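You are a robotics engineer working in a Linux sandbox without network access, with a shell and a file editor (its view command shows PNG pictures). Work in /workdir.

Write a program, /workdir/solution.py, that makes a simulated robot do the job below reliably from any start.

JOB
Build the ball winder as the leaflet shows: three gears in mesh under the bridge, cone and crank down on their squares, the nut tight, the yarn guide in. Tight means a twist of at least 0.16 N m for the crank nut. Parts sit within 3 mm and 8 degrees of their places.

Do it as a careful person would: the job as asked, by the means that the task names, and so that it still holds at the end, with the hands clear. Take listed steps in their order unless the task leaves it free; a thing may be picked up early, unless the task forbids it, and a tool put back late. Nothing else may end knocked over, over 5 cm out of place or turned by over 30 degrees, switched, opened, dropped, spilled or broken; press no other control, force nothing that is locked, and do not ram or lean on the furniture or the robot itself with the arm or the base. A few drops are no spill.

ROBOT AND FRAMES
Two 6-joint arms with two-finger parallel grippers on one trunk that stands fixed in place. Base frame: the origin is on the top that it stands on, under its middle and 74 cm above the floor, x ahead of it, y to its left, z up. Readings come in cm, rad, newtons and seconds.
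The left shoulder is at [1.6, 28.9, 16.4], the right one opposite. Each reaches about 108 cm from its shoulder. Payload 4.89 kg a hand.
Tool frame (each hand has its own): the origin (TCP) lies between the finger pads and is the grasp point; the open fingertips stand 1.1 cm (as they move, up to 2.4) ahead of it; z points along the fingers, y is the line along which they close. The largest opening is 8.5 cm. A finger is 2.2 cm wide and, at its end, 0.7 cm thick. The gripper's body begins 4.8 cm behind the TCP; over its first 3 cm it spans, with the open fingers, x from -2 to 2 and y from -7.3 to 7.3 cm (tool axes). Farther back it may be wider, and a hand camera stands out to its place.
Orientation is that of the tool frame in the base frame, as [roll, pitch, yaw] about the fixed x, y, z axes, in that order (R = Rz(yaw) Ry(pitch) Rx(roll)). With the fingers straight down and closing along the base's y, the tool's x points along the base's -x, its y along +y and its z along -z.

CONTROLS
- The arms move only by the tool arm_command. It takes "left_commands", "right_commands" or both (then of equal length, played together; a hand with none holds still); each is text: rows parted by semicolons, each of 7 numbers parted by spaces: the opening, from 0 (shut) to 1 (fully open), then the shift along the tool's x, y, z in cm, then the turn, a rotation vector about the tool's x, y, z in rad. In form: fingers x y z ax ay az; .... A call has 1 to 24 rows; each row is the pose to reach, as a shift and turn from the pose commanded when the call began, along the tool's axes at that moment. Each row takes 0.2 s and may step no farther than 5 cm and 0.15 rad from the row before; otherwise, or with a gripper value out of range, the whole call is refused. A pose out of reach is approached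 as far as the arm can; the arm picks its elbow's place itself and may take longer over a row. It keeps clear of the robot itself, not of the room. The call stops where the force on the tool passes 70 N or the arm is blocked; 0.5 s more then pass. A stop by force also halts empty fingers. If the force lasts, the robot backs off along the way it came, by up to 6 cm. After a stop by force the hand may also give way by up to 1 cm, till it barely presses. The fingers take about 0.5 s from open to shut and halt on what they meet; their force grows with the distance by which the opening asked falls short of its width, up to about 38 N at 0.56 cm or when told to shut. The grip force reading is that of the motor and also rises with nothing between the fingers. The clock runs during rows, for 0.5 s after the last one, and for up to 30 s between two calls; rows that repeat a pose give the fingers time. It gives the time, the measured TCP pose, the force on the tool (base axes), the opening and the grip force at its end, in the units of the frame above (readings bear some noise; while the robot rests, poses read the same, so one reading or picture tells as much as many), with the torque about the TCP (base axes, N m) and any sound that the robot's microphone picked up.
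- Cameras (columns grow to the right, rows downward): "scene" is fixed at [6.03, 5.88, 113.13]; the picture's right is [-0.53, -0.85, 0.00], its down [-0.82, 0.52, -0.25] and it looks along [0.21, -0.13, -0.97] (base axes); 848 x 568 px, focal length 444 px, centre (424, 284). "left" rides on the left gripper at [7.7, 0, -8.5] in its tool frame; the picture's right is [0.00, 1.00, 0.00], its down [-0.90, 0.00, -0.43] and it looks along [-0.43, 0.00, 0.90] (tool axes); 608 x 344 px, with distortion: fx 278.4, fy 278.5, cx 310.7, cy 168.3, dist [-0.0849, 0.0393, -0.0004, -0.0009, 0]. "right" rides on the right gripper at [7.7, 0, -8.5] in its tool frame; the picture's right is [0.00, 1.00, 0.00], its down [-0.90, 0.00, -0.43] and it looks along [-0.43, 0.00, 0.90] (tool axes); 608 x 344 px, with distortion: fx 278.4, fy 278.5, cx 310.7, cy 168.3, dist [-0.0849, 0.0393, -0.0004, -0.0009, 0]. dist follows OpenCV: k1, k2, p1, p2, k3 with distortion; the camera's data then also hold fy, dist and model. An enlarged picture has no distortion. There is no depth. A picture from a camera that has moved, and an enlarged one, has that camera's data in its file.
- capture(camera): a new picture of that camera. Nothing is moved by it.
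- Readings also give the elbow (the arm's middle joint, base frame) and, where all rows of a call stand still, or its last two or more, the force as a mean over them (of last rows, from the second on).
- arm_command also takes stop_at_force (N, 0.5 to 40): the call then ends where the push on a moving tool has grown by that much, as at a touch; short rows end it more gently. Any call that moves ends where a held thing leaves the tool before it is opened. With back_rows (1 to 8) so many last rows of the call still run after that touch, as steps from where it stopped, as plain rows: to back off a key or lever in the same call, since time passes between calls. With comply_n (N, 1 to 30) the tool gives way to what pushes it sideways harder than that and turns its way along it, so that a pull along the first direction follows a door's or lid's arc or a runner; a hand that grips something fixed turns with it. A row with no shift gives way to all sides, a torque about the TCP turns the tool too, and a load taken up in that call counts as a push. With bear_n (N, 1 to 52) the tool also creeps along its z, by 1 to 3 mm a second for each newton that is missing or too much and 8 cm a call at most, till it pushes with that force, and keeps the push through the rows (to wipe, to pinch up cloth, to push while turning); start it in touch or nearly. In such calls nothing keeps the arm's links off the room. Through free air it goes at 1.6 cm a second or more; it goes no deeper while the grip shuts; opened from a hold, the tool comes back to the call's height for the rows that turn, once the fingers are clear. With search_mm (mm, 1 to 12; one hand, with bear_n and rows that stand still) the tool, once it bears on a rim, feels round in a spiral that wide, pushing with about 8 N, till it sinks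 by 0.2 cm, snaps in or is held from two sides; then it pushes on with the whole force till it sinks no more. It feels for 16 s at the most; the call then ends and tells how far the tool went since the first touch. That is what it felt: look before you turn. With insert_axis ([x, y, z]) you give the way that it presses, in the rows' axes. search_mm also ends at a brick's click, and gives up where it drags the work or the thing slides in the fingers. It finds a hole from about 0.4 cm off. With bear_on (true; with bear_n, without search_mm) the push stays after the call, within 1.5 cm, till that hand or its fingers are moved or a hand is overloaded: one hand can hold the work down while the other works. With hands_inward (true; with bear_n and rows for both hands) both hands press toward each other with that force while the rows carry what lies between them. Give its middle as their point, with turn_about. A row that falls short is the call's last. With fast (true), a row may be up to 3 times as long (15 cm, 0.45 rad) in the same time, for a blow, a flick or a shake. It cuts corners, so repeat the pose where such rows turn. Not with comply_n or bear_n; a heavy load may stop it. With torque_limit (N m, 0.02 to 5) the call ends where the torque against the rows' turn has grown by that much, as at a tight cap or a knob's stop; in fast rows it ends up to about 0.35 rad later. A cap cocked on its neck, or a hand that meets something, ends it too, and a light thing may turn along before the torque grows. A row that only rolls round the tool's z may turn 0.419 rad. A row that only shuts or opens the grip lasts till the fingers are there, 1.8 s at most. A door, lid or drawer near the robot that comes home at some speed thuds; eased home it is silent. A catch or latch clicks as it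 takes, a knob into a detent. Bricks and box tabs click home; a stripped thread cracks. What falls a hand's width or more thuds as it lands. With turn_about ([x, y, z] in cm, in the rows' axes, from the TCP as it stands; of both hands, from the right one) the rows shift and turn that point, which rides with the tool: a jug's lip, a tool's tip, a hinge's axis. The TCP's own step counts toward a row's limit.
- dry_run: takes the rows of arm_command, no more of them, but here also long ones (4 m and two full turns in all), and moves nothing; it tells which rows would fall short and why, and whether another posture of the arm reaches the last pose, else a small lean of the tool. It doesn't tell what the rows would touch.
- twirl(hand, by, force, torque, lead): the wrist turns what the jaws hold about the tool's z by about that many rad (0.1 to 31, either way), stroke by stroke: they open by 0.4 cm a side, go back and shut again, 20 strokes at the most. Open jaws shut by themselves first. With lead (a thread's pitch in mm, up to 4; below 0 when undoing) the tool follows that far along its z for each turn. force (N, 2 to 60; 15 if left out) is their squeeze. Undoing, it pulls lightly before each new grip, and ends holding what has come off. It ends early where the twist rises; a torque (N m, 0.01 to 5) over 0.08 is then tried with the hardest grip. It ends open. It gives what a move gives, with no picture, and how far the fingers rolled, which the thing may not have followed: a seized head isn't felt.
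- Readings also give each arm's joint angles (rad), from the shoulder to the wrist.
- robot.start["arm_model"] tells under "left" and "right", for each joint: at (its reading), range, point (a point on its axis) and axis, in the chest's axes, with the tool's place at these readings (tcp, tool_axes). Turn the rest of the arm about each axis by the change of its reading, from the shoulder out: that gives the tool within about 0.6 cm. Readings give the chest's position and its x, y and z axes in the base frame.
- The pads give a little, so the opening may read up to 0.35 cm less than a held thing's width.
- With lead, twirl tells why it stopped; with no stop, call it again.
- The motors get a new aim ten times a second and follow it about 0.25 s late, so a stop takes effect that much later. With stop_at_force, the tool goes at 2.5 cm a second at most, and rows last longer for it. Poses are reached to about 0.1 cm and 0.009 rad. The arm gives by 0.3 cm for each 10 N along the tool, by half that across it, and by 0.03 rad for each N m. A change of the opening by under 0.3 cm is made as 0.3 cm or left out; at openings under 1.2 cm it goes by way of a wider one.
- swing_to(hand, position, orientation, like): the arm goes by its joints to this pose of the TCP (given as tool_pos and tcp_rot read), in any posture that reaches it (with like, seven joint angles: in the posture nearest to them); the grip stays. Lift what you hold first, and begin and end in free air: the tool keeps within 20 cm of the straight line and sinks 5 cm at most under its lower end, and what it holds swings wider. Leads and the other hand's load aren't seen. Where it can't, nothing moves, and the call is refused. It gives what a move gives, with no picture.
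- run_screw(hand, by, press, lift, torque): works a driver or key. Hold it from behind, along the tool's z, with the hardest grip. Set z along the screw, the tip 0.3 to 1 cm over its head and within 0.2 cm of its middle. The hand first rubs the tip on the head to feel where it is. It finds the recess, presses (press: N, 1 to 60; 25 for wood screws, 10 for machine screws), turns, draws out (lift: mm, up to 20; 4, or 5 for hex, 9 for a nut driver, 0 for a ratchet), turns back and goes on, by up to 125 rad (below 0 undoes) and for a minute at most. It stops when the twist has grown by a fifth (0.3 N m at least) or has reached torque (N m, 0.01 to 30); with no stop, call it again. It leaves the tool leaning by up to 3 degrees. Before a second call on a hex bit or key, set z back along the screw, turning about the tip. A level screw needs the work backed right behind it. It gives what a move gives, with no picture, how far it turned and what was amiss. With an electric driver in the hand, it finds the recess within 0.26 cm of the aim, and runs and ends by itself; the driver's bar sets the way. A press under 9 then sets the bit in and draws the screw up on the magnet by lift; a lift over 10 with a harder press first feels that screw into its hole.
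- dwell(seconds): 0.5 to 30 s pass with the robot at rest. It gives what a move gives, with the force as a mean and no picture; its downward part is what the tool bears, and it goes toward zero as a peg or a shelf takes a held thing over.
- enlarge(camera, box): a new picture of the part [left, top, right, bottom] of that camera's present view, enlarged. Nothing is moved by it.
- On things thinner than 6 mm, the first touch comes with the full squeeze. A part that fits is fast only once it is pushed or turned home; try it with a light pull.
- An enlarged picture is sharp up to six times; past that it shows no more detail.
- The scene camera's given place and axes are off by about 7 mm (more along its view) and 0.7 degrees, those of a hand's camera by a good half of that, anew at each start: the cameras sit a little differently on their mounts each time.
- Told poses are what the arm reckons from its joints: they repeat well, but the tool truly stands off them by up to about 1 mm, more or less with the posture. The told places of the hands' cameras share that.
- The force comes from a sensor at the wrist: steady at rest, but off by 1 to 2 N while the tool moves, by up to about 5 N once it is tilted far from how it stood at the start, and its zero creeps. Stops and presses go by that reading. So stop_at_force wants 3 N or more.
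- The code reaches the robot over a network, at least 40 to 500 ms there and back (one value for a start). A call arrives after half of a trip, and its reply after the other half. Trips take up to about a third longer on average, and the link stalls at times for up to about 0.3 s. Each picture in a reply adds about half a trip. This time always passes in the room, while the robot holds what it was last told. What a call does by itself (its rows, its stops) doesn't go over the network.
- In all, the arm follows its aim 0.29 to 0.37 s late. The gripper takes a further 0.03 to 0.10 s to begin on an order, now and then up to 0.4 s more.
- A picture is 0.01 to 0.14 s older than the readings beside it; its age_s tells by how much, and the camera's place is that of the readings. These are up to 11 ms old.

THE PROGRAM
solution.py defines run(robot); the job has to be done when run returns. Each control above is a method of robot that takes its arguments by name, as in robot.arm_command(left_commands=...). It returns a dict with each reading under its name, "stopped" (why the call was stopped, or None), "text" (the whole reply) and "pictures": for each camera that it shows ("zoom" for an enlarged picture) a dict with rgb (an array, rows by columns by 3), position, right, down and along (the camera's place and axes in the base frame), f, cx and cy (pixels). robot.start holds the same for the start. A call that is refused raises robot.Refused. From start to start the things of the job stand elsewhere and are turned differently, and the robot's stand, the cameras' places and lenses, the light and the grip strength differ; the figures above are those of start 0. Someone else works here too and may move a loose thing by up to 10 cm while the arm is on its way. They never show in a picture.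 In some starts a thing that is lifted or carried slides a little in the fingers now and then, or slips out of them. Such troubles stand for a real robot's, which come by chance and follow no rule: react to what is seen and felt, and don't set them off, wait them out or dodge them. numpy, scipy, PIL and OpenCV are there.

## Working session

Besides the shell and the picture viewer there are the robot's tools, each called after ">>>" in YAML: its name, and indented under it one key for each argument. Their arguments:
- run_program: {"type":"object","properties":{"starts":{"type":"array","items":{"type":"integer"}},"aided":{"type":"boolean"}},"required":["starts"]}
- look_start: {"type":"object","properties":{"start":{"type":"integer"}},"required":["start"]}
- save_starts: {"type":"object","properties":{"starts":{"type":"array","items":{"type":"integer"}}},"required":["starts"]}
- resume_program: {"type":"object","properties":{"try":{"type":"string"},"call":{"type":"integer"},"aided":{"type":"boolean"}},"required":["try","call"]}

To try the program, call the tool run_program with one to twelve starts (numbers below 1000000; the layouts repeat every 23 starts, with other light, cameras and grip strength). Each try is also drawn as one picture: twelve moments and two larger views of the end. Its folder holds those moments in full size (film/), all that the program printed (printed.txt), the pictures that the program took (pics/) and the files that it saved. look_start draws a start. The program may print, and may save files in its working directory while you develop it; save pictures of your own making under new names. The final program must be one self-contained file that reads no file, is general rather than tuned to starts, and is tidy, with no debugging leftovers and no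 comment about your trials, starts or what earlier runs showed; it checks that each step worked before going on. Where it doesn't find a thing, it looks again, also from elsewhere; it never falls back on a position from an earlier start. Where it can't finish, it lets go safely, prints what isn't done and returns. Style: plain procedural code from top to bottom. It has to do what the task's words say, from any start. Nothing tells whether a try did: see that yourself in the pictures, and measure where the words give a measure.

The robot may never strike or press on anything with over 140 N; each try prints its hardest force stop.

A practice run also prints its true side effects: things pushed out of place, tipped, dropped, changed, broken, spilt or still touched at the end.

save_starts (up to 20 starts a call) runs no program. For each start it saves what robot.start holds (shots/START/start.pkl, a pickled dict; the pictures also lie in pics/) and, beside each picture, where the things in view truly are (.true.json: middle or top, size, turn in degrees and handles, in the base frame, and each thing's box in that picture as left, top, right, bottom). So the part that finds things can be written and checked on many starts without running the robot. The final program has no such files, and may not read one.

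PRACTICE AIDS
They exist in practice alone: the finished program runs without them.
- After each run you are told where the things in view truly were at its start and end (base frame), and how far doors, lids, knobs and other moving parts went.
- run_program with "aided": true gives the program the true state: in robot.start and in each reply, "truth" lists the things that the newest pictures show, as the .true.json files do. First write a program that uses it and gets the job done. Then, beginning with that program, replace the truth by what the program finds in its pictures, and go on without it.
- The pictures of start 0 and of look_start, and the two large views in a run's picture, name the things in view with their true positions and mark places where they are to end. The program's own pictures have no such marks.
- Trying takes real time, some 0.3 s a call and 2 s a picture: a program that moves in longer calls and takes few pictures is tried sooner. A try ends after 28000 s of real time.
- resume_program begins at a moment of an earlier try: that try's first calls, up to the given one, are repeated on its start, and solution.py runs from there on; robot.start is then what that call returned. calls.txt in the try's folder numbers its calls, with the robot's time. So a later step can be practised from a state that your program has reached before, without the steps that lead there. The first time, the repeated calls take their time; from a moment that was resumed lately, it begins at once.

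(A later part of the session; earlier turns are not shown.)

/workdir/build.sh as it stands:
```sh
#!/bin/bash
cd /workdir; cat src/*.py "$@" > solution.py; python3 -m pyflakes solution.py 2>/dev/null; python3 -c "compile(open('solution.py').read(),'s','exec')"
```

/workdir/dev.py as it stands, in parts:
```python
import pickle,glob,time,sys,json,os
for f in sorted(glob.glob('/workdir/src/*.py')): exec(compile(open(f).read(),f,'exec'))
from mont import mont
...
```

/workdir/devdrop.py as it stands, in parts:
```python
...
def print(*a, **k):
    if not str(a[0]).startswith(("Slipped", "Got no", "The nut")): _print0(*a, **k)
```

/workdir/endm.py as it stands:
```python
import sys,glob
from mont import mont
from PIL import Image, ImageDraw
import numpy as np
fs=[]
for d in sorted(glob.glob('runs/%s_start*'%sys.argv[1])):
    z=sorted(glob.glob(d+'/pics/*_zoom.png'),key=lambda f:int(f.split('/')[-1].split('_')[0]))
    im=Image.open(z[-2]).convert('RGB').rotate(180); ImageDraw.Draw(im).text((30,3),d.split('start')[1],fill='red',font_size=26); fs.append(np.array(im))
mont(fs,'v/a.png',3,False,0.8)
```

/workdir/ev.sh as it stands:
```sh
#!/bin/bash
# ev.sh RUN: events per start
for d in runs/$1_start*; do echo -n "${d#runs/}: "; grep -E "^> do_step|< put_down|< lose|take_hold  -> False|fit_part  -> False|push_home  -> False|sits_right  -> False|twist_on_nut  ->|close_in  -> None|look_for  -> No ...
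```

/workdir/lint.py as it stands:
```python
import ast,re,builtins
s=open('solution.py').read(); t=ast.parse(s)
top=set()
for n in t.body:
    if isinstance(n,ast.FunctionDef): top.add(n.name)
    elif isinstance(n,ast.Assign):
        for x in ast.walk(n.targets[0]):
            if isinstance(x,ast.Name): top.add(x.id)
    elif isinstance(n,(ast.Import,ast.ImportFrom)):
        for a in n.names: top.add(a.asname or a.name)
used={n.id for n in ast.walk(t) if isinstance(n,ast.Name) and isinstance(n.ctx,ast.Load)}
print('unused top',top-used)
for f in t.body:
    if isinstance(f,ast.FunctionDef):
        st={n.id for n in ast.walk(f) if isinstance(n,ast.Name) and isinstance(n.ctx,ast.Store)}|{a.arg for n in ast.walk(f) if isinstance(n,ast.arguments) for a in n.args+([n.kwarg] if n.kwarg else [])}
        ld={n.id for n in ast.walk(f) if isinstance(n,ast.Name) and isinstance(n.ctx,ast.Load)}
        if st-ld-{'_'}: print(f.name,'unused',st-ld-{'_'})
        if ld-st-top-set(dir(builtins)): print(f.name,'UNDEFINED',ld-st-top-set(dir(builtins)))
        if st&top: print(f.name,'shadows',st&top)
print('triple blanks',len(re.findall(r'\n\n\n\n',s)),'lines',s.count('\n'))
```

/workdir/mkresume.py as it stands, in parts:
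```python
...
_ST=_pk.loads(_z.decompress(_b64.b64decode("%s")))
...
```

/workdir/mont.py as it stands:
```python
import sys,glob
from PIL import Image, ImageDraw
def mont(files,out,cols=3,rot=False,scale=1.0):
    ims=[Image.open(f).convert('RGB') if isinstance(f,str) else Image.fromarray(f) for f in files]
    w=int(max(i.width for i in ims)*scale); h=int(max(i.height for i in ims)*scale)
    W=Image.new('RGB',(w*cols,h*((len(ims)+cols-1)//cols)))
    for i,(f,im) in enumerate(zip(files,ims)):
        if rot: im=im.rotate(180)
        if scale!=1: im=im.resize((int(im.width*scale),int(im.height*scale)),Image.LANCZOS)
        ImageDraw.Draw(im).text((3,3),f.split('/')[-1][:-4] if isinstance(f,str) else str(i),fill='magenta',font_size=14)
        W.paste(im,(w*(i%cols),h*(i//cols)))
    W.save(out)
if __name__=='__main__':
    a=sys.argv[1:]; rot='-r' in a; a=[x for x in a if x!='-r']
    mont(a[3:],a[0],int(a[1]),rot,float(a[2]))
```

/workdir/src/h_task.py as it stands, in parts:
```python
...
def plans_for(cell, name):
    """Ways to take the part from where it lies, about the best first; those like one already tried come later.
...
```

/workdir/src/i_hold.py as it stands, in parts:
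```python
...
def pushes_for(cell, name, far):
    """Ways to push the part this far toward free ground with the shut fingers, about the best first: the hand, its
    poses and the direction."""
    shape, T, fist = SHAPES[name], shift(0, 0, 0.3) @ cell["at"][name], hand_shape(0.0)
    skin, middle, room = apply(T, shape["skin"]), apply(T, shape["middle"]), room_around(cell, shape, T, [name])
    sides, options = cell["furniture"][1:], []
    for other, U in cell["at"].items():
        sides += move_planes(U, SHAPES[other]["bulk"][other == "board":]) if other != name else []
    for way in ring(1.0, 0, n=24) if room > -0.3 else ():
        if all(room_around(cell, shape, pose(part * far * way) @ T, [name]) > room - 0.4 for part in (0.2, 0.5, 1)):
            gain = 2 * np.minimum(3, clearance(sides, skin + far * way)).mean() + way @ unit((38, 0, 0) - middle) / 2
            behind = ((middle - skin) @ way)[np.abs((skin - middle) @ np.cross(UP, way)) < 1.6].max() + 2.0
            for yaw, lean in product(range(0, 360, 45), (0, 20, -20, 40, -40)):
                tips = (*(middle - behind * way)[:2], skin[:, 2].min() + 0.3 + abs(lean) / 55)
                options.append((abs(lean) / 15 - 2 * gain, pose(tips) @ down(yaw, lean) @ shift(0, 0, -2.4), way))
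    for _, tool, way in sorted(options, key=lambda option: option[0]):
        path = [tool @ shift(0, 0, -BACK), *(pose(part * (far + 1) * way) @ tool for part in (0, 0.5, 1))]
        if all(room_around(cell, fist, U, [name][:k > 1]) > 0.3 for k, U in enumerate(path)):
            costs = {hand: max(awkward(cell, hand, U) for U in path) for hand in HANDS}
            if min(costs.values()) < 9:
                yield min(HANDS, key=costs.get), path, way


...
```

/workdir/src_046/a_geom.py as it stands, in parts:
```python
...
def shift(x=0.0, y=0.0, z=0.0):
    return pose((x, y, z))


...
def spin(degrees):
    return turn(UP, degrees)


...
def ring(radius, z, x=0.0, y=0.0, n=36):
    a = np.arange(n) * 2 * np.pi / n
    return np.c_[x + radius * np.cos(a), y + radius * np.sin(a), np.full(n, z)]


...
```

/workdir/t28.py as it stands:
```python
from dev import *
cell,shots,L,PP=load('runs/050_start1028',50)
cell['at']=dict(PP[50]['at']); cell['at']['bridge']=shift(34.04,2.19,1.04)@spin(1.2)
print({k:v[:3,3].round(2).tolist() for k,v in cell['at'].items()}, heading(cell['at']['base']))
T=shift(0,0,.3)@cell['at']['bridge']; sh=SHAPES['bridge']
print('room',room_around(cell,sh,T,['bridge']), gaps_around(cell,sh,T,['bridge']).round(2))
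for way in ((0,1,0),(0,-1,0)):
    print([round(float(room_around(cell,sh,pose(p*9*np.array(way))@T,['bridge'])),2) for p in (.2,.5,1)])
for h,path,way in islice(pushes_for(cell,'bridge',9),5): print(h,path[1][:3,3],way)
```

```bash
cd /workdir && python3 - <<'E'
import glob
def sub(old,new):
    hits=[f for f in glob.glob('src/*.py') if old in open(f).read()]
    assert len(hits)==1,(hits,old); s=open(hits[0]).read(); assert s.count(old)==1
    open(hits[0],'w').write(s.replace(old,new))
sub('''    for way in ring(1.0, 0, n=24) if room > -0.3 else ():
''','''    on_a_pin = room < -0.3 and skin[:, 2].min() > 2
    for way in () if on_a_pin else ring(1.0, 0, n=24):
''')
E
cat >> t28.py <<'E'
for dy in (-9,9,-18,18):
    cell['at']['bridge']=shift(34.1,2.19+dy,0.95)@spin(0.5); t=time.time()
    p=next(plans_for(cell,'bridge'),None); print(dy,p and (p['hand'],p['direct'],round(p['cost'],1),p['pose'][:3,3].round(1)),round(time.time()-t))
    if not p: print([(h,way.round(1)) for h,path,way in islice(pushes_for(cell,'bridge',9),2)])
E
time python3 t28.py | tail -12
```

```text
room -0.41621828079223633 [ 1.34 26.09 22.93 31.05 34.91 16.74 44.55 -0.42  0.16  3.    3.    3.    3.    0.58  1.59  2.84]
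[-0.41, -0.37, -0.28]
[-0.42, -0.43, -0.45]
left [34.04  14.885  4.04 ] [-0. -1.  0.]
right [34.04  14.885  4.04 ] [-0. -1.  0.]
right [34.04  14.885  4.04 ] [-0. -1.  0.]
left [34.04  14.885  4.04 ] [-0. -1.  0.]
right [ 34.04  -10.505   4.04 ] [0. 1. 0.]
-9 ('right', False, np.float64(16.5), array([-0. , -7.5,  2.5])) 5
9 ('left', False, np.float64(16.6), array([-0. ,  7.5,  2.5])) 5
-18 ('right', True, np.float64(2.8), array([-0. , -0.5,  2.5])) 1
18 ('left', True, np.float64(2.9), array([ 0. , -0.5,  2.5])) 1
real	0m14.743s
user	0m15.404s
sys	0m0.152s
```

```bash
cd /workdir && grep -l "_ST" *.py *.sh | head; cat $(grep -l "_ST" *.py | grep -v -E "devtail|solution|final" | head -1) | head -40
```

```text
devtail.py
final_046.py
mkresume.py
solution.py
"""python3 mkresume.py RUN PIC bodyfile : builds solution.py that goes on from that picture's call"""
import sys,pickle,base64,glob,zlib,numpy as np
run,pic,body=sys.argv[1],int(sys.argv[2]),(sys.argv+[''])[3]
L=pickle.load(open(run+'/log.pkl','rb')); P=pickle.load(open(run+'/shots.pkl','rb'))[pic]
n=P['call']; k=[i for i,e in enumerate(L) if e[0]=='enlarge'][pic]; start=dict(L[0][2])
start['pictures']={h:dict(f=p['f'],cx=p['cx'],cy=p['cy'],rgb=np.zeros(p['rgb'].shape,np.uint8)) for h,p in start['pictures'].items()}
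start.pop('truth',None)
now=[o for nm,kw,o in L[:k+1] if isinstance(o,dict) and 'left_tool_pos' in o][-1]
now={k:v for k,v in now.items() if k not in('pictures','truth')}
width={h:start[h+'_width'] if start[h+'_grasp_force']<20 else 0.0 for h in ('left','right')}
for nm,kw,o in L[:k+1]:
    if nm=='arm_command':
        for h in width:
            if h+'_commands' in kw: width[h]=8.5*float(kw[h+'_commands'].split(';')[-1].split()[0])
st=dict(start=start,now=now,width=width,at=P['at'],held=P['held'],done=P['done'],mount=P['mount'],extra=P.get('extra',{}),n=n)
src=''.join(open(f).read() for f in sorted(glob.glob('src/*.py')))
src+='''
import pickle as _pk, base64 as _b64, zlib as _z
_ST=_pk.loads(_z.decompress(_b64.b64decode("%s")))
def resumed(robot):
    robot.start=_ST["start"]; robot.n=_ST["n"]
    cell=dict(robot=robot,now=_ST["now"],moved=False,lost=False,at=_ST["at"],held=_ST["held"],done=_ST["done"],mount=_ST["mount"],width=_ST["width"],
              arm={hand: read_arm(robot.start, hand) for hand in HANDS},**_ST["extra"])
    cell["aim"], cell["furniture"] = {hand: tool_pose(cell, hand) for hand in HANDS}, furniture(cell)
    cell["parked"] = {hand: balls_of(arm, joints_for(arm, parking(hand))) for hand, arm in cell["arm"].items()}; cell["tried"]=[]
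    return cell
def find_things(cell):
    global STEPS
    STEPS = STEPS[len(cell["done"]):]
    return True
new_cell = resumed
'''%base64.b64encode(zlib.compress(pickle.dumps(st))).decode()
src+=(open(body).read() if body else '')+open('devtail.py').read()
compile(src,'s','exec'); open('solution.py','w').write(src)
print('resume',run,'call',n,'held',{h:v[0] for h,v in P['held'].items()},'done',P['done'])
```

```bash
cd /workdir && sed -i 's/cell\["tried"\]=\[\]/cell["tried"]=[]; cell["rested"]=[]/' mkresume.py && cat > body28.py <<'E'

STEPS = STEPS[:4]
_ST["at"]["bridge"] = shift(34.04, 2.19, 1.04) @ spin(1.2)
E
python3 mkresume.py runs/050_start1028 48 body28.py
```

```text
resume runs/050_start1028 call 240 held {} done ['large', 'idler', 'small']
```

>>> resume_program:
  try: "050_start1028"
  call: 240
  aided: true

```text
start 1028: the program ran to its end; ended at 821 s after 98 calls; force stops 0; side effects: none; picture: runs/051_start1028/film.png
truly, at the start (base frame, cm): large gear middle [17.8, 22.6, 3.0], turned -175.0 degrees; idler gear middle [38.6, 39.9, 2.1], turned -176.0 degrees; small gear middle [49.0, 2.0, 3.3], turned 119.0 degrees; gear bridge middle [39.2, 2.1, 2.2], turned -90.0 degrees; winding cone middle [43.3, -18.1, 4.9], turned 139.0 degrees; winder crank middle [15.6, -8.8, 2.2], turned -27.0 degrees; yarn guide middle [33.7, -29.0, 6.5], turned -90.0 degrees; crank nut middle [24.4, -14.1, 1.9], turned -70.0 degrees; ball winder leaflet middle [63.5, 2.0, 13.3], turned -90.0 degrees; winder project board middle [35.7, 2.0, 1.4], turned -90.0 degrees; winder base middle [27.7, 2.0, 4.7], turned -90.0 degrees
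truly, at the end (base frame, cm): large gear middle [27.4, 8.2, 4.7], turned -179.0 degrees; idler gear middle [27.5, 1.8, 3.5], turned 141.0 degrees; small gear middle [27.6, -2.4, 4.7], turned 91.0 degrees; gear bridge middle [34.3, -3.1, 1.4], turned -89.0 degrees; winding cone middle [43.3, -18.1, 4.9], turned 139.0 degrees; winder crank middle [15.6, -8.8, 2.2], turned -27.0 degrees; yarn guide middle [33.7, -29.0, 6.5], turned -90.0 degrees; crank nut middle [24.4, -14.1, 1.9], turned -70.0 degrees
Not done: bridge
cpu 237 s, pictures 14
```

```bash
cd /workdir && ./ev.sh 051; grep -E "nudge|close_in  ->|stop_at_force': 10|locate" runs/051_start1028/notes.txt | cut -c1-200 | head -30; ./build.sh && python3 lint.py; awk 'length>120' solution.py; diff final_046.py solution.py
```

```text
051_start1028: [br] CI! CI! CI! CI! CI! CI! CI! CI! CI! CI! CI! CI! CI! CI! 
      = locate  bridge [pic0] (34.04 2.19 1.04 h1.2 t0.0) -> [0.67 (34.03 2.21 1.03 h1.2 t1.1)]  
  < close_in  -> None  (16s)
      = locate  bridge [pic1] (34.03 2.21 1.03 h1.2 t1.1) -> [0.65 (34.03 2.20 1.03 h1.2 t1.0)]  
  < close_in  -> None  (16s)
  > nudge  bridge #248 t=470
    #251 t=495 arm_command {'stop_at_force': 10} [34.05, 13.24, 4.06] F [-0.7, -0.1, -0.1] M [-0.02, -0.09, -0.01] w 0.0 | row 20 (left hand): the force on the tool changed by as much as was asked;  [
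  < nudge  -> None  
      = locate  bridge [pic2] (34.03 2.05 1.03 h1.2 t1.0) -> [0.66 (34.00 1.82 1.03 h1.2 t1.2)]  
  < close_in  -> None  (15s)
      = locate  bridge [pic3] (34.00 1.82 1.03 h1.2 t1.2) -> [0.66 (34.04 1.82 1.02 h1.2 t1.1)]  
  < close_in  -> None  (16s)
  > nudge  bridge #260 t=518
    #263 t=544 arm_command {'stop_at_force': 10} [34.02, 12.2, 4.16] F [-0.5, 0.0, 1.3] M [-0.04, -0.03, -0.01] w 0.0 | row 21 (left hand): the force on the tool changed by as much as was asked;  []
  < nudge  -> None  
      = locate  bridge [pic4] (34.04 1.01 1.02 h1.2 t1.1) -> [0.66 (34.05 1.13 1.02 h1.2 t1.1)]  
  < close_in  -> None  (16s)
      = locate  bridge [pic5] (34.05 1.13 1.02 h1.2 t1.1) -> [0.66 (34.05 1.12 1.01 h1.2 t1.3)]  
  < close_in  -> None  (16s)
  > nudge  bridge #272 t=568
    #275 t=593 arm_command {'stop_at_force': 10} [34.02, 11.67, 4.06] F [-0.5, -0.2, -0.1] M [0.03, -0.07, -0.01] w 0.0 | row 20 (left hand): the force on the tool changed by as much as was asked;  []
  < nudge  -> None  
      = locate  bridge [pic6] (34.05 0.48 1.01 h1.2 t1.3) -> [0.67 (34.06 0.30 1.04 h1.2 t0.9)]  
  < close_in  -> None  (15s)
      = locate  bridge [pic7] (34.06 0.30 1.04 h1.2 t0.9) -> [0.66 (34.02 0.32 1.03 h1.2 t0.9)]  
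  < close_in  -> None  (16s)
  > nudge  bridge #284 t=617
    #287 t=642 arm_command {'stop_at_force': 10} [34.06, 10.71, 4.07] F [-0.2, -0.3, -0.7] M [0.04, -0.02, 0.0] w 0.0 | row 20 (left hand): the force on the tool changed by as much as was asked;  []
  < nudge  -> None  
      = locate  bridge [pic8] (34.02 -0.48 1.03 h1.2 t0.9) -> [0.73 (34.22 -0.61 0.99 h1.0 t0.5)]  
  < close_in  -> None  (15s)
unused top {'run'}
run UNDEFINED {'refusal'}
triple blanks 0 lines 1764
1265,1266c1265,1266
<     """The handiest place on the board that has room for the part."""
<     shape = SHAPES[name]
---
>     """The handiest place on the board that has room for the part; one that both hands reach if that didn't help."""
>     shape, handy = SHAPES[name], (41, SIDE[hand] * 5) if cell["rested"].count(name) % 3 == 2 else (38, SIDE[hand] * 19)
1268c1268
<     spots.sort(key=lambda spot: np.linalg.norm(spot[:2] - (38, SIDE[hand] * 19)))
---
>     spots.sort(key=lambda spot: np.linalg.norm(spot[:2] - handy))
1303c1303,1304
<             cost += max(0, worst - grasp["posture"]) + min(openings)[0] + 8 * (grasp["fits"] and not direct)
---
>             detour = 0 if direct else 8 * grasp["fits"] + 3 * cell["rested"].count(name)
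>             cost += max(0, worst - grasp["posture"]) + min(openings)[0] + detour
1434,1435c1435,1436
<     tool = shot["tool"]
<     support, T = refined(name, tool @ grip, [shot], (), (0.15, 0.1, 0.05))
---
>     tool, others, slack = shot["tool"], sight_blocks(cell, [shot], name), (0.15, 0.1, 0.05)
>     support, T = refined(name, tool @ grip, [shot], others, slack)
1440c1441
<             support, T = max((support, T), refined(name, U, [shot], (), (0.15, 0.1, 0.05)), key=lambda fit: fit[0])
---
>             support, T = max((support, T), refined(name, U, [shot], others, slack), key=lambda fit: fit[0])
1465a1467
>     cell["rested"].append(name)
1476c1478,1479
<     for way in ring(1.0, 0, n=24) if room > -0.3 else ():
---
>     on_a_pin = room < -0.3 and skin[:, 2].min() > 2
>     for way in () if on_a_pin else ring(1.0, 0, n=24):
1563c1566,1570
<     return height_over(cell, hand, seat) < 0.25
---
>     home = height_over(cell, hand, seat) < 0.25
>     # The guide may have slid in the fingers instead of going in, and would topple if let go of like that.
>     if name == "guide" and check_grip(cell, hand):
>         return home and height_over(cell, hand, seat) < ENTRY[name] / 2
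>     return home
1586a1594
>         print("Didn't go home:", name)
1695a1704
>             print("Not yet seen to sit right:", name)
1705c1714
<     cell = dict(robot=robot, now=robot.start, moved=False, lost=False, at={}, held={}, done=[], tried=[],
---
>     cell = dict(robot=robot, now=robot.start, moved=False, lost=False, at={}, held={}, done=[], tried=[], rested=[],
```

>>> run_program:
  starts: [1037,1038,1039,1040,1041,1042,1043,1044,1045,1046,1047,1048]

```text
start 1037: the program ran to its end; ended at 641 s after 307 calls; force stops 0; side effects: none; picture: runs/052_start1037/film.png
truly, at the start (base frame, cm): large gear middle [12.1, 27.9, 2.9], turned -152.0 degrees; idler gear middle [31.2, 30.1, 2.1], turned -28.0 degrees; small gear middle [42.9, 3.3, 3.3], turned 25.0 degrees; gear bridge middle [34.2, 2.0, 2.2], turned -90.0 degrees; winding cone middle [31.5, -20.0, 4.9], turned -54.0 degrees; winder crank middle [12.5, -23.6, 2.8], turned -135.0 degrees; yarn guide middle [28.7, -29.0, 6.5], turned -90.0 degrees; crank nut middle [13.0, -17.0, 1.0], turned -61.0 degrees; ball winder leaflet middle [58.2, 1.2, 13.3], turned -89.0 degrees; winder project board middle [30.7, 2.0, 1.4], turned -90.0 degrees
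truly, at the end (base frame, cm): large gear middle [22.6, 8.2, 4.7], turned -90.0 degrees; idler gear middle [22.6, 1.8, 3.5], turned -100.0 degrees; small gear middle [22.6, -2.4, 4.7], turned 16.0 degrees; gear bridge middle [22.6, 3.8, 5.4], turned -90.0 degrees; winding cone middle [22.6, -2.4, 9.9], turned -74.0 degrees; winder crank middle [20.2, 8.1, 8.0], turned -180.0 degrees; yarn guide middle [22.7, -9.2, 7.7], turned 1.0 degrees; crank nut middle [22.6, 8.2, 8.1], turned -34.0 degrees
The nut holds against 0.36 N m.
The winder is built.

start 1038: the program ran to its end; ended at 732 s after 395 calls; force stops 0; side effects: none; picture: runs/052_start1038/film.png
truly, at the start (base frame, cm): large gear middle [17.7, 26.8, 3.3], turned -124.0 degrees; idler gear middle [31.8, 31.6, 2.1], turned 6.0 degrees; small gear middle [42.6, 0.6, 3.3], turned 25.0 degrees; gear bridge middle [34.2, 2.0, 2.2], turned -90.0 degrees; winding cone middle [32.7, -19.3, 4.9], turned 70.0 degrees; winder crank middle [13.0, 11.4, 2.6], turned -89.0 degrees; yarn guide middle [28.7, -29.0, 6.5], turned -90.0 degrees; crank nut middle [21.3, -35.0, 1.9], turned 88.0 degrees; ball winder leaflet middle [58.2, 3.9, 13.3], turned -91.0 degrees
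truly, at the end (base frame, cm): large gear middle [22.6, 8.2, 4.7], turned -90.0 degrees; idler gear middle [22.6, 1.8, 3.5], turned -79.0 degrees; small gear middle [22.7, -2.4, 4.7], turned -16.0 degrees; gear bridge middle [22.6, 3.8, 5.4], turned -89.0 degrees; winding cone middle [22.7, -2.5, 9.9], turned 74.0 degrees; winder crank middle [20.2, 8.2, 8.0], turned 180.0 degrees; yarn guide middle [22.7, -9.2, 7.7], turned 2.0 degrees; crank nut middle [22.5, 8.2, 8.1], turned -56.0 degrees
The nut holds against 0.42 N m.
Not yet seen to sit right: nut
The nut holds against 0.42 N m.
The winder is built.

start 1039: the program ran to its end; ended at 849 s after 377 calls; force stops 0; side effects: none; picture: runs/052_start1039/film.png
truly, at the start (base frame, cm): large gear middle [20.9, 28.1, 3.3], turned -79.0 degrees; idler gear middle [32.8, 31.6, 2.1], turned -150.0 degrees; small gear middle [37.2, 21.2, 3.3], turned -61.0 degrees; gear bridge middle [34.2, 2.0, 2.2], turned -90.0 degrees; winding cone middle [36.8, -17.3, 4.9], turned -114.0 degrees; winder crank middle [11.3, -26.8, 2.7], turned 34.0 degrees; yarn guide middle [28.7, -29.0, 6.5], turned -90.0 degrees; crank nut middle [20.5, -35.9, 1.9], turned -138.0 degrees; ball winder leaflet middle [58.5, 2.0, 13.3], turned -90.0 degrees; winder project board middle [30.7, 2.0, 1.4], turned -90.0 degrees; winder base middle [22.7, 2.0, 4.7], turned -90.0 degrees
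truly, at the end (base frame, cm): large gear middle [22.7, 8.2, 4.7], turned -90.0 degrees; idler gear middle [22.7, 1.8, 3.5], turned 160.0 degrees; gear bridge middle [22.7, 3.8, 5.4], turned -90.0 degrees; winding cone middle [22.7, -2.4, 9.9], turned -126.0 degrees; winder crank middle [20.3, 8.2, 8.0], turned 179.0 degrees; yarn guide middle [22.7, -9.2, 7.7], turned 0.0 degrees; crank nut middle [22.7, 8.2, 8.1], turned -101.0 degrees
The nut holds against 0.34 N m.
The winder is built.

start 1040: the program ran to its end; ended at 682 s after 354 calls; force stops 0; side effects: none; picture: runs/052_start1040/film.png
truly, at the start (base frame, cm): large gear middle [20.1, 37.1, 3.3], turned 142.0 degrees; small gear middle [33.6, 17.4, 3.3], turned -118.0 degrees; gear bridge middle [34.2, 2.0, 2.2], turned -90.0 degrees; winding cone middle [37.8, -15.8, 4.9], turned -95.0 degrees; yarn guide middle [28.7, -29.0, 6.5], turned -90.0 degrees; crank nut middle [24.9, -28.7, 1.9], turned -117.0 degrees; ball winder leaflet middle [58.1, 0.6, 13.3], turned -89.0 degrees; winder project board middle [30.7, 2.0, 1.4], turned -90.0 degrees; winder base middle [22.7, 2.0, 4.7], turned -90.0 degrees
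truly, at the end (base frame, cm): gear bridge middle [22.7, 3.8, 5.4], turned -90.0 degrees; winding cone middle [22.7, -2.4, 9.9], turned -74.0 degrees; yarn guide middle [22.7, -9.2, 7.7], turned -1.0 degrees
The nut holds against 0.46 N m.
The winder is built.

start 1041: the program ran to its end; ended at 741 s after 350 calls; force stops 0; side effects: none; picture: runs/052_start1041/film.png
truly, at the start (base frame, cm): large gear middle [17.5, 24.8, 3.3], turned -15.0 degrees; idler gear middle [31.8, 26.4, 2.1], turned 46.0 degrees; small gear middle [40.1, 19.5, 3.3], turned -78.0 degrees; gear bridge middle [34.2, 2.1, 2.2], turned -90.0 degrees; winding cone middle [34.2, -19.9, 4.9], turned 60.0 degrees; yarn guide middle [28.7, -29.0, 6.5], turned -90.0 degrees; crank nut middle [18.6, -40.2, 1.3], turned -50.0 degrees; ball winder leaflet middle [58.5, 2.0, 13.3], turned -90.0 degrees; winder project board middle [30.7, 2.0, 1.4], turned -90.0 degrees; winder base middle [22.7, 2.0, 4.7], turned -90.0 degrees
truly, at the end (base frame, cm): large gear middle [22.5, 8.2, 4.7], turned 0.0 degrees; idler gear middle [22.6, 1.8, 3.5], turned -19.0 degrees; small gear middle [22.7, -2.4, 4.7], turned -125.0 degrees; gear bridge middle [22.6, 3.8, 5.4], turned -90.0 degrees; winding cone middle [22.7, -2.4, 9.9], turned 55.0 degrees; winder crank middle [20.2, 8.2, 8.0], turned -180.0 degrees; yarn guide middle [22.7, -9.2, 7.7], turned 0.0 degrees; crank nut middle [22.5, 8.2, 8.1], turned -10.0 degrees
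The nut holds against 0.45 N m.
The winder is built.

start 1042: the program ran to its end; ended at 672 s after 334 calls; force stops 0; side effects: none; picture: runs/052_start1042/film.png
truly, at the start (base frame, cm): large gear middle [21.9, 17.6, 3.3], turned -96.0 degrees; idler gear middle [34.7, 34.3, 2.1], turned -95.0 degrees; small gear middle [44.5, 15.9, 3.3], turned 3.0 degrees; gear bridge middle [39.2, -3.0, 2.2], turned -90.0 degrees; winding cone middle [37.0, -25.0, 4.9], turned -13.0 degrees; winder crank middle [27.2, -39.5, 3.1], turned 12.0 degrees; yarn guide middle [33.7, -34.0, 6.5], turned -90.0 degrees; crank nut middle [17.9, -36.9, 1.0], turned 144.0 degrees; ball winder leaflet middle [63.2, -7.6, 13.3], turned -90.0 degrees; winder project board middle [35.7, -3.0, 1.4], turned -90.0 degrees; winder base middle [27.7, -3.0, 4.7], turned -90.0 degrees
truly, at the end (base frame, cm): large gear middle [27.6, 3.2, 4.7], turned -90.0 degrees; idler gear middle [27.7, -3.2, 3.5], turned 180.0 degrees; small gear middle [27.7, -7.4, 4.7], turned -53.0 degrees; gear bridge middle [27.6, -1.2, 5.4], turned -90.0 degrees; winding cone middle [27.7, -7.4, 9.9], turned -53.0 degrees; winder crank middle [25.3, 3.2, 8.0], turned -180.0 degrees; yarn guide middle [27.7, -14.2, 7.7], turned 1.0 degrees; crank nut middle [27.6, 3.2, 8.1], turned -168.0 degrees
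The nut holds against 0.38 N m.
The winder is built.

start 1043: the program ran to its end; ended at 787 s after 322 calls; force stops 0; side effects: none; picture: runs/052_start1043/film.png
truly, at the start (base frame, cm): large gear middle [29.8, 29.0, 3.3], turned -148.0 degrees; idler gear middle [43.8, 25.5, 2.1], turned 45.0 degrees; small gear middle [48.8, 2.2, 3.3], turned 123.0 degrees; gear bridge middle [39.2, -3.0, 2.2], turned -90.0 degrees; winding cone middle [42.2, -23.0, 4.9], turned 177.0 degrees; winder crank middle [30.1, -42.6, 3.1], turned -55.0 degrees; yarn guide middle [33.7, -34.0, 6.5], turned -90.0 degrees; crank nut middle [10.0, -5.6, 1.0], turned 66.0 degrees; ball winder leaflet middle [63.5, -3.0, 13.3], turned -90.0 degrees; winder project board middle [35.7, -3.0, 1.4], turned -90.0 degrees; winder base middle [27.7, -3.0, 4.7], turned -90.0 degrees
truly, at the end (base frame, cm): idler gear middle [27.6, -3.2, 3.5], turned 1.0 degrees; small gear middle [27.7, -7.4, 4.7], turned 90.0 degrees; gear bridge middle [27.6, -1.2, 5.4], turned -90.0 degrees; winding cone middle [27.7, -7.4, 9.9], turned -180.0 degrees; winder crank middle [25.2, 3.1, 8.0], turned -180.0 degrees; yarn guide middle [27.7, -14.2, 7.7], turned -1.0 degrees; crank nut middle [27.6, 3.2, 8.1], turned -80.0 degrees
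The nut holds against 0.27 N m.
The winder is built.

start 1044: the program ran to its end; ended at 589 s after 316 calls; force stops 0; side effects: none; picture: runs/052_start1044/film.png
truly, at the start (base frame, cm): large gear middle [22.2, 34.4, 3.3], turned -3.0 degrees; idler gear middle [31.1, 34.8, 2.1], turned 3.0 degrees; small gear middle [41.0, 13.5, 3.3], turned -144.0 degrees; gear bridge middle [34.2, 2.0, 2.2], turned -90.0 degrees; winding cone middle [37.9, -18.8, 4.9], turned 110.0 degrees; winder crank middle [25.2, -18.0, 3.1], turned 21.0 degrees; yarn guide middle [28.7, -29.0, 6.5], turned -90.0 degrees; crank nut middle [15.3, -30.1, 1.9], turned 1.0 degrees; ball winder leaflet middle [58.5, 2.0, 13.3], turned -90.0 degrees; winder project board middle [30.7, 2.0, 1.4], turned -90.0 degrees; winder base middle [22.7, 2.0, 4.7], turned -90.0 degrees
truly, at the end (base frame, cm): large gear middle [22.5, 8.2, 4.7], turned 1.0 degrees; idler gear middle [22.6, 1.8, 3.5], turned -100.0 degrees; small gear middle [22.7, -2.5, 4.7], turned 161.0 degrees; gear bridge middle [22.6, 3.8, 5.4], turned -90.0 degrees; winding cone middle [22.7, -2.5, 9.9], turned 71.0 degrees; winder crank middle [20.2, 8.2, 8.0], turned -180.0 degrees; yarn guide middle [22.7, -9.2, 7.7], turned -180.0 degrees; crank nut middle [22.5, 8.2, 8.1], turned 34.0 degrees
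The nut holds against 0.48 N m.
The winder is built.

start 1045: the program ran to its end; ended at 616 s after 332 calls; force stops 0; side effects: none; picture: runs/052_start1045/film.png
truly, at the start (base frame, cm): large gear middle [13.0, 8.4, 2.4], turned 25.0 degrees; idler gear middle [37.4, 31.7, 2.1], turned 123.0 degrees; small gear middle [44.8, -0.8, 3.3], turned -156.0 degrees; gear bridge middle [39.2, -2.9, 2.2], turned -90.0 degrees; winding cone middle [33.7, -24.0, 4.9], turned -90.0 degrees; winder crank middle [22.9, -31.5, 3.1], turned -149.0 degrees; yarn guide middle [33.7, -34.0, 6.5], turned -90.0 degrees; crank nut middle [16.9, -18.9, 1.4], turned -95.0 degrees; ball winder leaflet middle [63.3, 1.9, 13.3], turned -91.0 degrees; winder project board middle [35.7, -3.0, 1.4], turned -90.0 degrees; winder base middle [27.7, -3.0, 4.7], turned -90.0 degrees
truly, at the end (base frame, cm): large gear middle [27.6, 3.2, 4.7], turned 91.0 degrees; idler gear middle [27.6, -3.2, 3.5], turned 40.0 degrees; small gear middle [27.6, -7.4, 4.7], turned -125.0 degrees; gear bridge middle [27.7, -1.1, 5.4], turned -90.0 degrees; winding cone middle [27.6, -7.4, 9.9], turned -124.0 degrees; winder crank middle [25.2, 3.1, 8.0], turned -180.0 degrees; yarn guide middle [27.7, -14.2, 7.7], turned 0.0 degrees; crank nut middle [27.6, 3.2, 8.1], turned -33.0 degrees
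The nut holds against 0.35 N m.
The winder is built.

start 1046: the program ran to its end; ended at 813 s after 399 calls; force stops 0; side effects: none; picture: runs/052_start1046/film.png
truly, at the start (base frame, cm): large gear middle [17.2, 18.6, 3.0], turned 1.0 degrees; idler gear middle [36.4, 28.4, 2.1], turned -61.0 degrees; small gear middle [44.3, 14.1, 3.3], turned -21.0 degrees; gear bridge middle [39.2, -3.0, 2.2], turned -90.0 degrees; winding cone middle [45.3, -24.1, 4.9], turned -173.0 degrees; winder crank middle [16.4, -37.2, 2.2], turned -68.0 degrees; yarn guide middle [33.7, -34.0, 6.5], turned -90.0 degrees; crank nut middle [13.1, -1.2, 1.0], turned 77.0 degrees; ball winder leaflet middle [63.5, -3.0, 13.3], turned -90.0 degrees; winder project board middle [35.7, -3.0, 1.4], turned -90.0 degrees; winder base middle [27.7, -3.0, 4.7], turned -90.0 degrees
truly, at the end (base frame, cm): large gear middle [27.6, 3.2, 4.7], turned 0.0 degrees; idler gear middle [27.7, -3.2, 3.5], turned -99.0 degrees; small gear middle [27.7, -7.4, 4.7], turned -88.0 degrees; gear bridge middle [27.7, -1.1, 5.4], turned -90.0 degrees; winding cone middle [27.7, -7.4, 9.9], turned -178.0 degrees; winder crank middle [25.2, 3.2, 8.0], turned 180.0 degrees; yarn guide middle [27.7, -14.2, 7.7], turned 0.0 degrees; crank nut middle [27.6, 3.2, 8.1], turned -79.0 degrees
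The nut holds against 0.26 N m.
Not yet seen to sit right: guide
The winder is built.

start 1047: the program ran to its end; ended at 732 s after 413 calls; force stops 0; side effects: none; picture: runs/052_start1047/film.png
truly, at the start (base frame, cm): large gear middle [21.1, 37.8, 3.3], turned -163.0 degrees; small gear middle [35.9, 23.9, 3.3], turned 47.0 degrees; gear bridge middle [34.2, 2.0, 2.2], turned -90.0 degrees; winding cone middle [40.5, -16.9, 4.9], turned -99.0 degrees; winder crank middle [22.7, -41.0, 2.5], turned -175.0 degrees; yarn guide middle [28.7, -29.0, 6.5], turned -90.0 degrees; crank nut middle [24.2, -31.3, 1.9], turned -45.0 degrees; ball winder leaflet middle [58.5, 2.0, 13.3], turned -90.0 degrees; winder project board middle [30.7, 2.0, 1.4], turned -90.0 degrees
truly, at the end (base frame, cm): small gear middle [22.7, -2.4, 4.7], turned -19.0 degrees; gear bridge middle [22.6, 3.8, 5.4], turned -90.0 degrees; winding cone middle [22.7, -2.4, 9.9], turned -109.0 degrees; winder crank middle [20.2, 8.2, 8.0], turned 179.0 degrees; yarn guide middle [22.7, -9.2, 7.7], turned -1.0 degrees
Slipped from the fingers: large
Slipped from the fingers: bridge
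The nut holds against 0.36 N m.
The winder is built.

start 1048: the program ran to its end; ended at 722 s after 381 calls; force stops 0; side effects: none; picture: runs/052_start1048/film.png
truly, at the start (base frame, cm): large gear middle [21.3, 25.0, 3.3], turned 175.0 degrees; idler gear middle [34.4, 30.8, 2.1], turned 71.0 degrees; small gear middle [36.6, 17.8, 3.3], turned -23.0 degrees; gear bridge middle [39.2, -3.0, 2.2], turned -90.0 degrees; winding cone middle [42.2, -24.9, 4.9], turned 146.0 degrees; winder crank middle [15.8, -27.2, 2.2], turned 47.0 degrees; yarn guide middle [33.7, -34.0, 6.5], turned -90.0 degrees; crank nut middle [22.8, -34.4, 1.9], turned -29.0 degrees; ball winder leaflet middle [63.0, -4.9, 13.3], turned -90.0 degrees; winder project board middle [35.7, -3.0, 1.4], turned -90.0 degrees
truly, at the end (base frame, cm): large gear middle [27.6, 3.2, 4.7], turned 179.0 degrees; idler gear middle [27.6, -3.1, 3.5], turned -20.0 degrees; gear bridge middle [27.7, -1.1, 5.4], turned -90.0 degrees; winding cone middle [27.7, -7.4, 9.9], turned -179.0 degrees; winder crank middle [25.3, 3.2, 8.0], turned 179.0 degrees; yarn guide middle [27.7, -14.2, 7.7], turned 0.0 degrees; crank nut middle [27.6, 3.2, 8.1], turned -34.0 degrees
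Not yet seen to sit right: crank
The nut holds against 0.28 N m.
Not yet seen to sit right: guide
The winder is built.
```

```bash
cd /workdir && cp solution.py final_052.py && python3 endm.py 052
```

```text
(no output)
```

View /workdir/v/a.png

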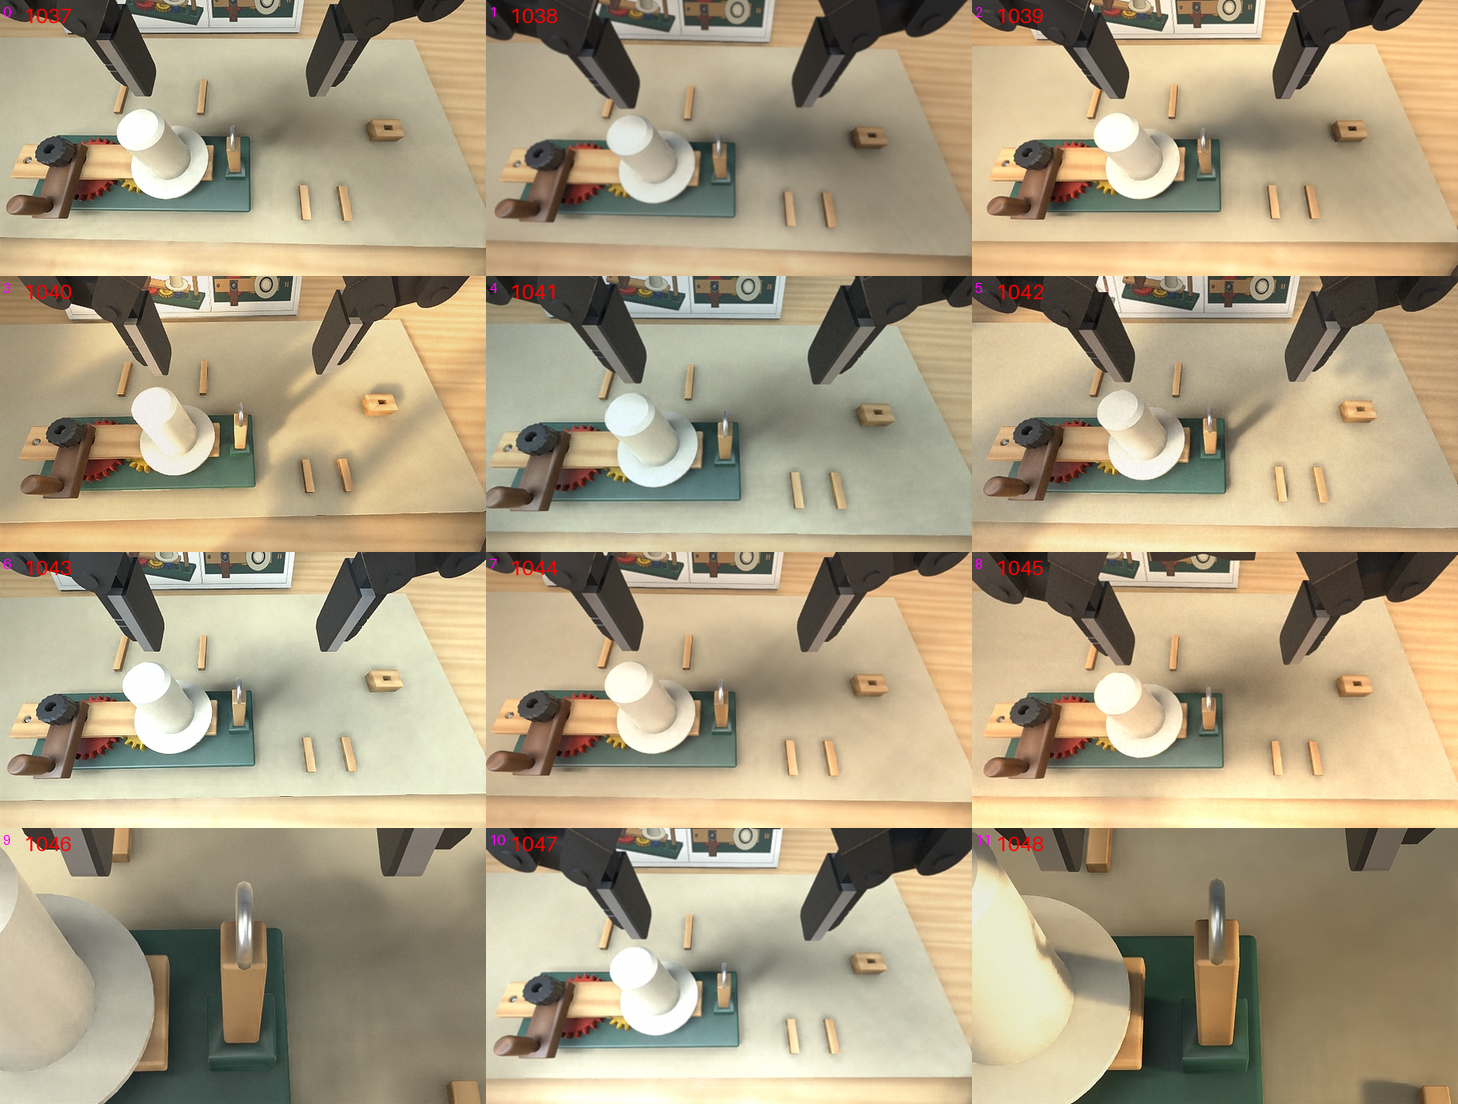

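```bash
cd /workdir; cmp solution.py final_052.py && echo same; wc -l solution.py; for s in 1038 1046 1048; do echo "== $s"; cat runs/052_start$s/printed.txt | head -40; ls runs/052_start$s/pics | tail -30 | tr '\n' ' '; echo; done; cat mont.py | head -40
```

```text
same
1764 solution.py
== 1038
The nut holds against 0.42 N m.
Not yet seen to sit right: nut
The nut holds against 0.42 N m.
The winder is built.
380_zoom.json 380_zoom.png 384_zoom.json 384_zoom.png 388_zoom.json 388_zoom.png 392_zoom.json 392_zoom.png 401_zoom.json 401_zoom.png 402_zoom.json 402_zoom.png 409_zoom.json 409_zoom.png 410_zoom.json 410_zoom.png 414_zoom.json 414_zoom.png 418_zoom.json 418_zoom.png 427_zoom.json 427_zoom.png 428_zoom.json 428_zoom.png 432_zoom.json 432_zoom.png 437_zoom.json 437_zoom.png 438_zoom.json 438_zoom.png 
== 1046
The nut holds against 0.26 N m.
Not yet seen to sit right: guide
The winder is built.
380_zoom.json 380_zoom.png 389_zoom.json 389_zoom.png 390_zoom.json 390_zoom.png 401_zoom.json 401_zoom.png 402_zoom.json 402_zoom.png 406_zoom.json 406_zoom.png 411_zoom.json 411_zoom.png 419_zoom.json 419_zoom.png 420_zoom.json 420_zoom.png 426_zoom.json 426_zoom.png 431_zoom.json 431_zoom.png 432_zoom.json 432_zoom.png 437_zoom.json 437_zoom.png 441_zoom.json 441_zoom.png 442_zoom.json 442_zoom.png 
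== 1048
Not yet seen to sit right: crank
The nut holds against 0.28 N m.
Not yet seen to sit right: guide
The winder is built.
358_zoom.json 358_zoom.png 367_zoom.json 367_zoom.png 368_zoom.json 368_zoom.png 383_zoom.json 383_zoom.png 384_zoom.json 384_zoom.png 389_zoom.json 389_zoom.png 393_zoom.json 393_zoom.png 401_zoom.json 401_zoom.png 402_zoom.json 402_zoom.png 406_zoom.json 406_zoom.png 411_zoom.json 411_zoom.png 412_zoom.json 412_zoom.png 416_zoom.json 416_zoom.png 421_zoom.json 421_zoom.png 422_zoom.json 422_zoom.png 
import sys,glob
from PIL import Image, ImageDraw
def mont(files,out,cols=3,rot=False,scale=1.0):
    ims=[Image.open(f).convert('RGB') if isinstance(f,str) else Image.fromarray(f) for f in files]
    w=int(max(i.width for i in ims)*scale); h=int(max(i.height for i in ims)*scale)
    W=Image.new('RGB',(w*cols,h*((len(ims)+cols-1)//cols)))
    for i,(f,im) in enumerate(zip(files,ims)):
        if rot: im=im.rotate(180)
        if scale!=1: im=im.resize((int(im.width*scale),int(im.height*scale)),Image.LANCZOS)
        ImageDraw.Draw(im).text((3,3),f.split('/')[-1][:-4] if isinstance(f,str) else str(i),fill='magenta',font_size=14)
        W.paste(im,(w*(i%cols),h*(i//cols)))
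    W.save(out)
if __name__=='__main__':
    a=sys.argv[1:]; rot='-r' in a; a=[x for x in a if x!='-r']
    mont(a[3:],a[0],int(a[1]),rot,float(a[2]))
```

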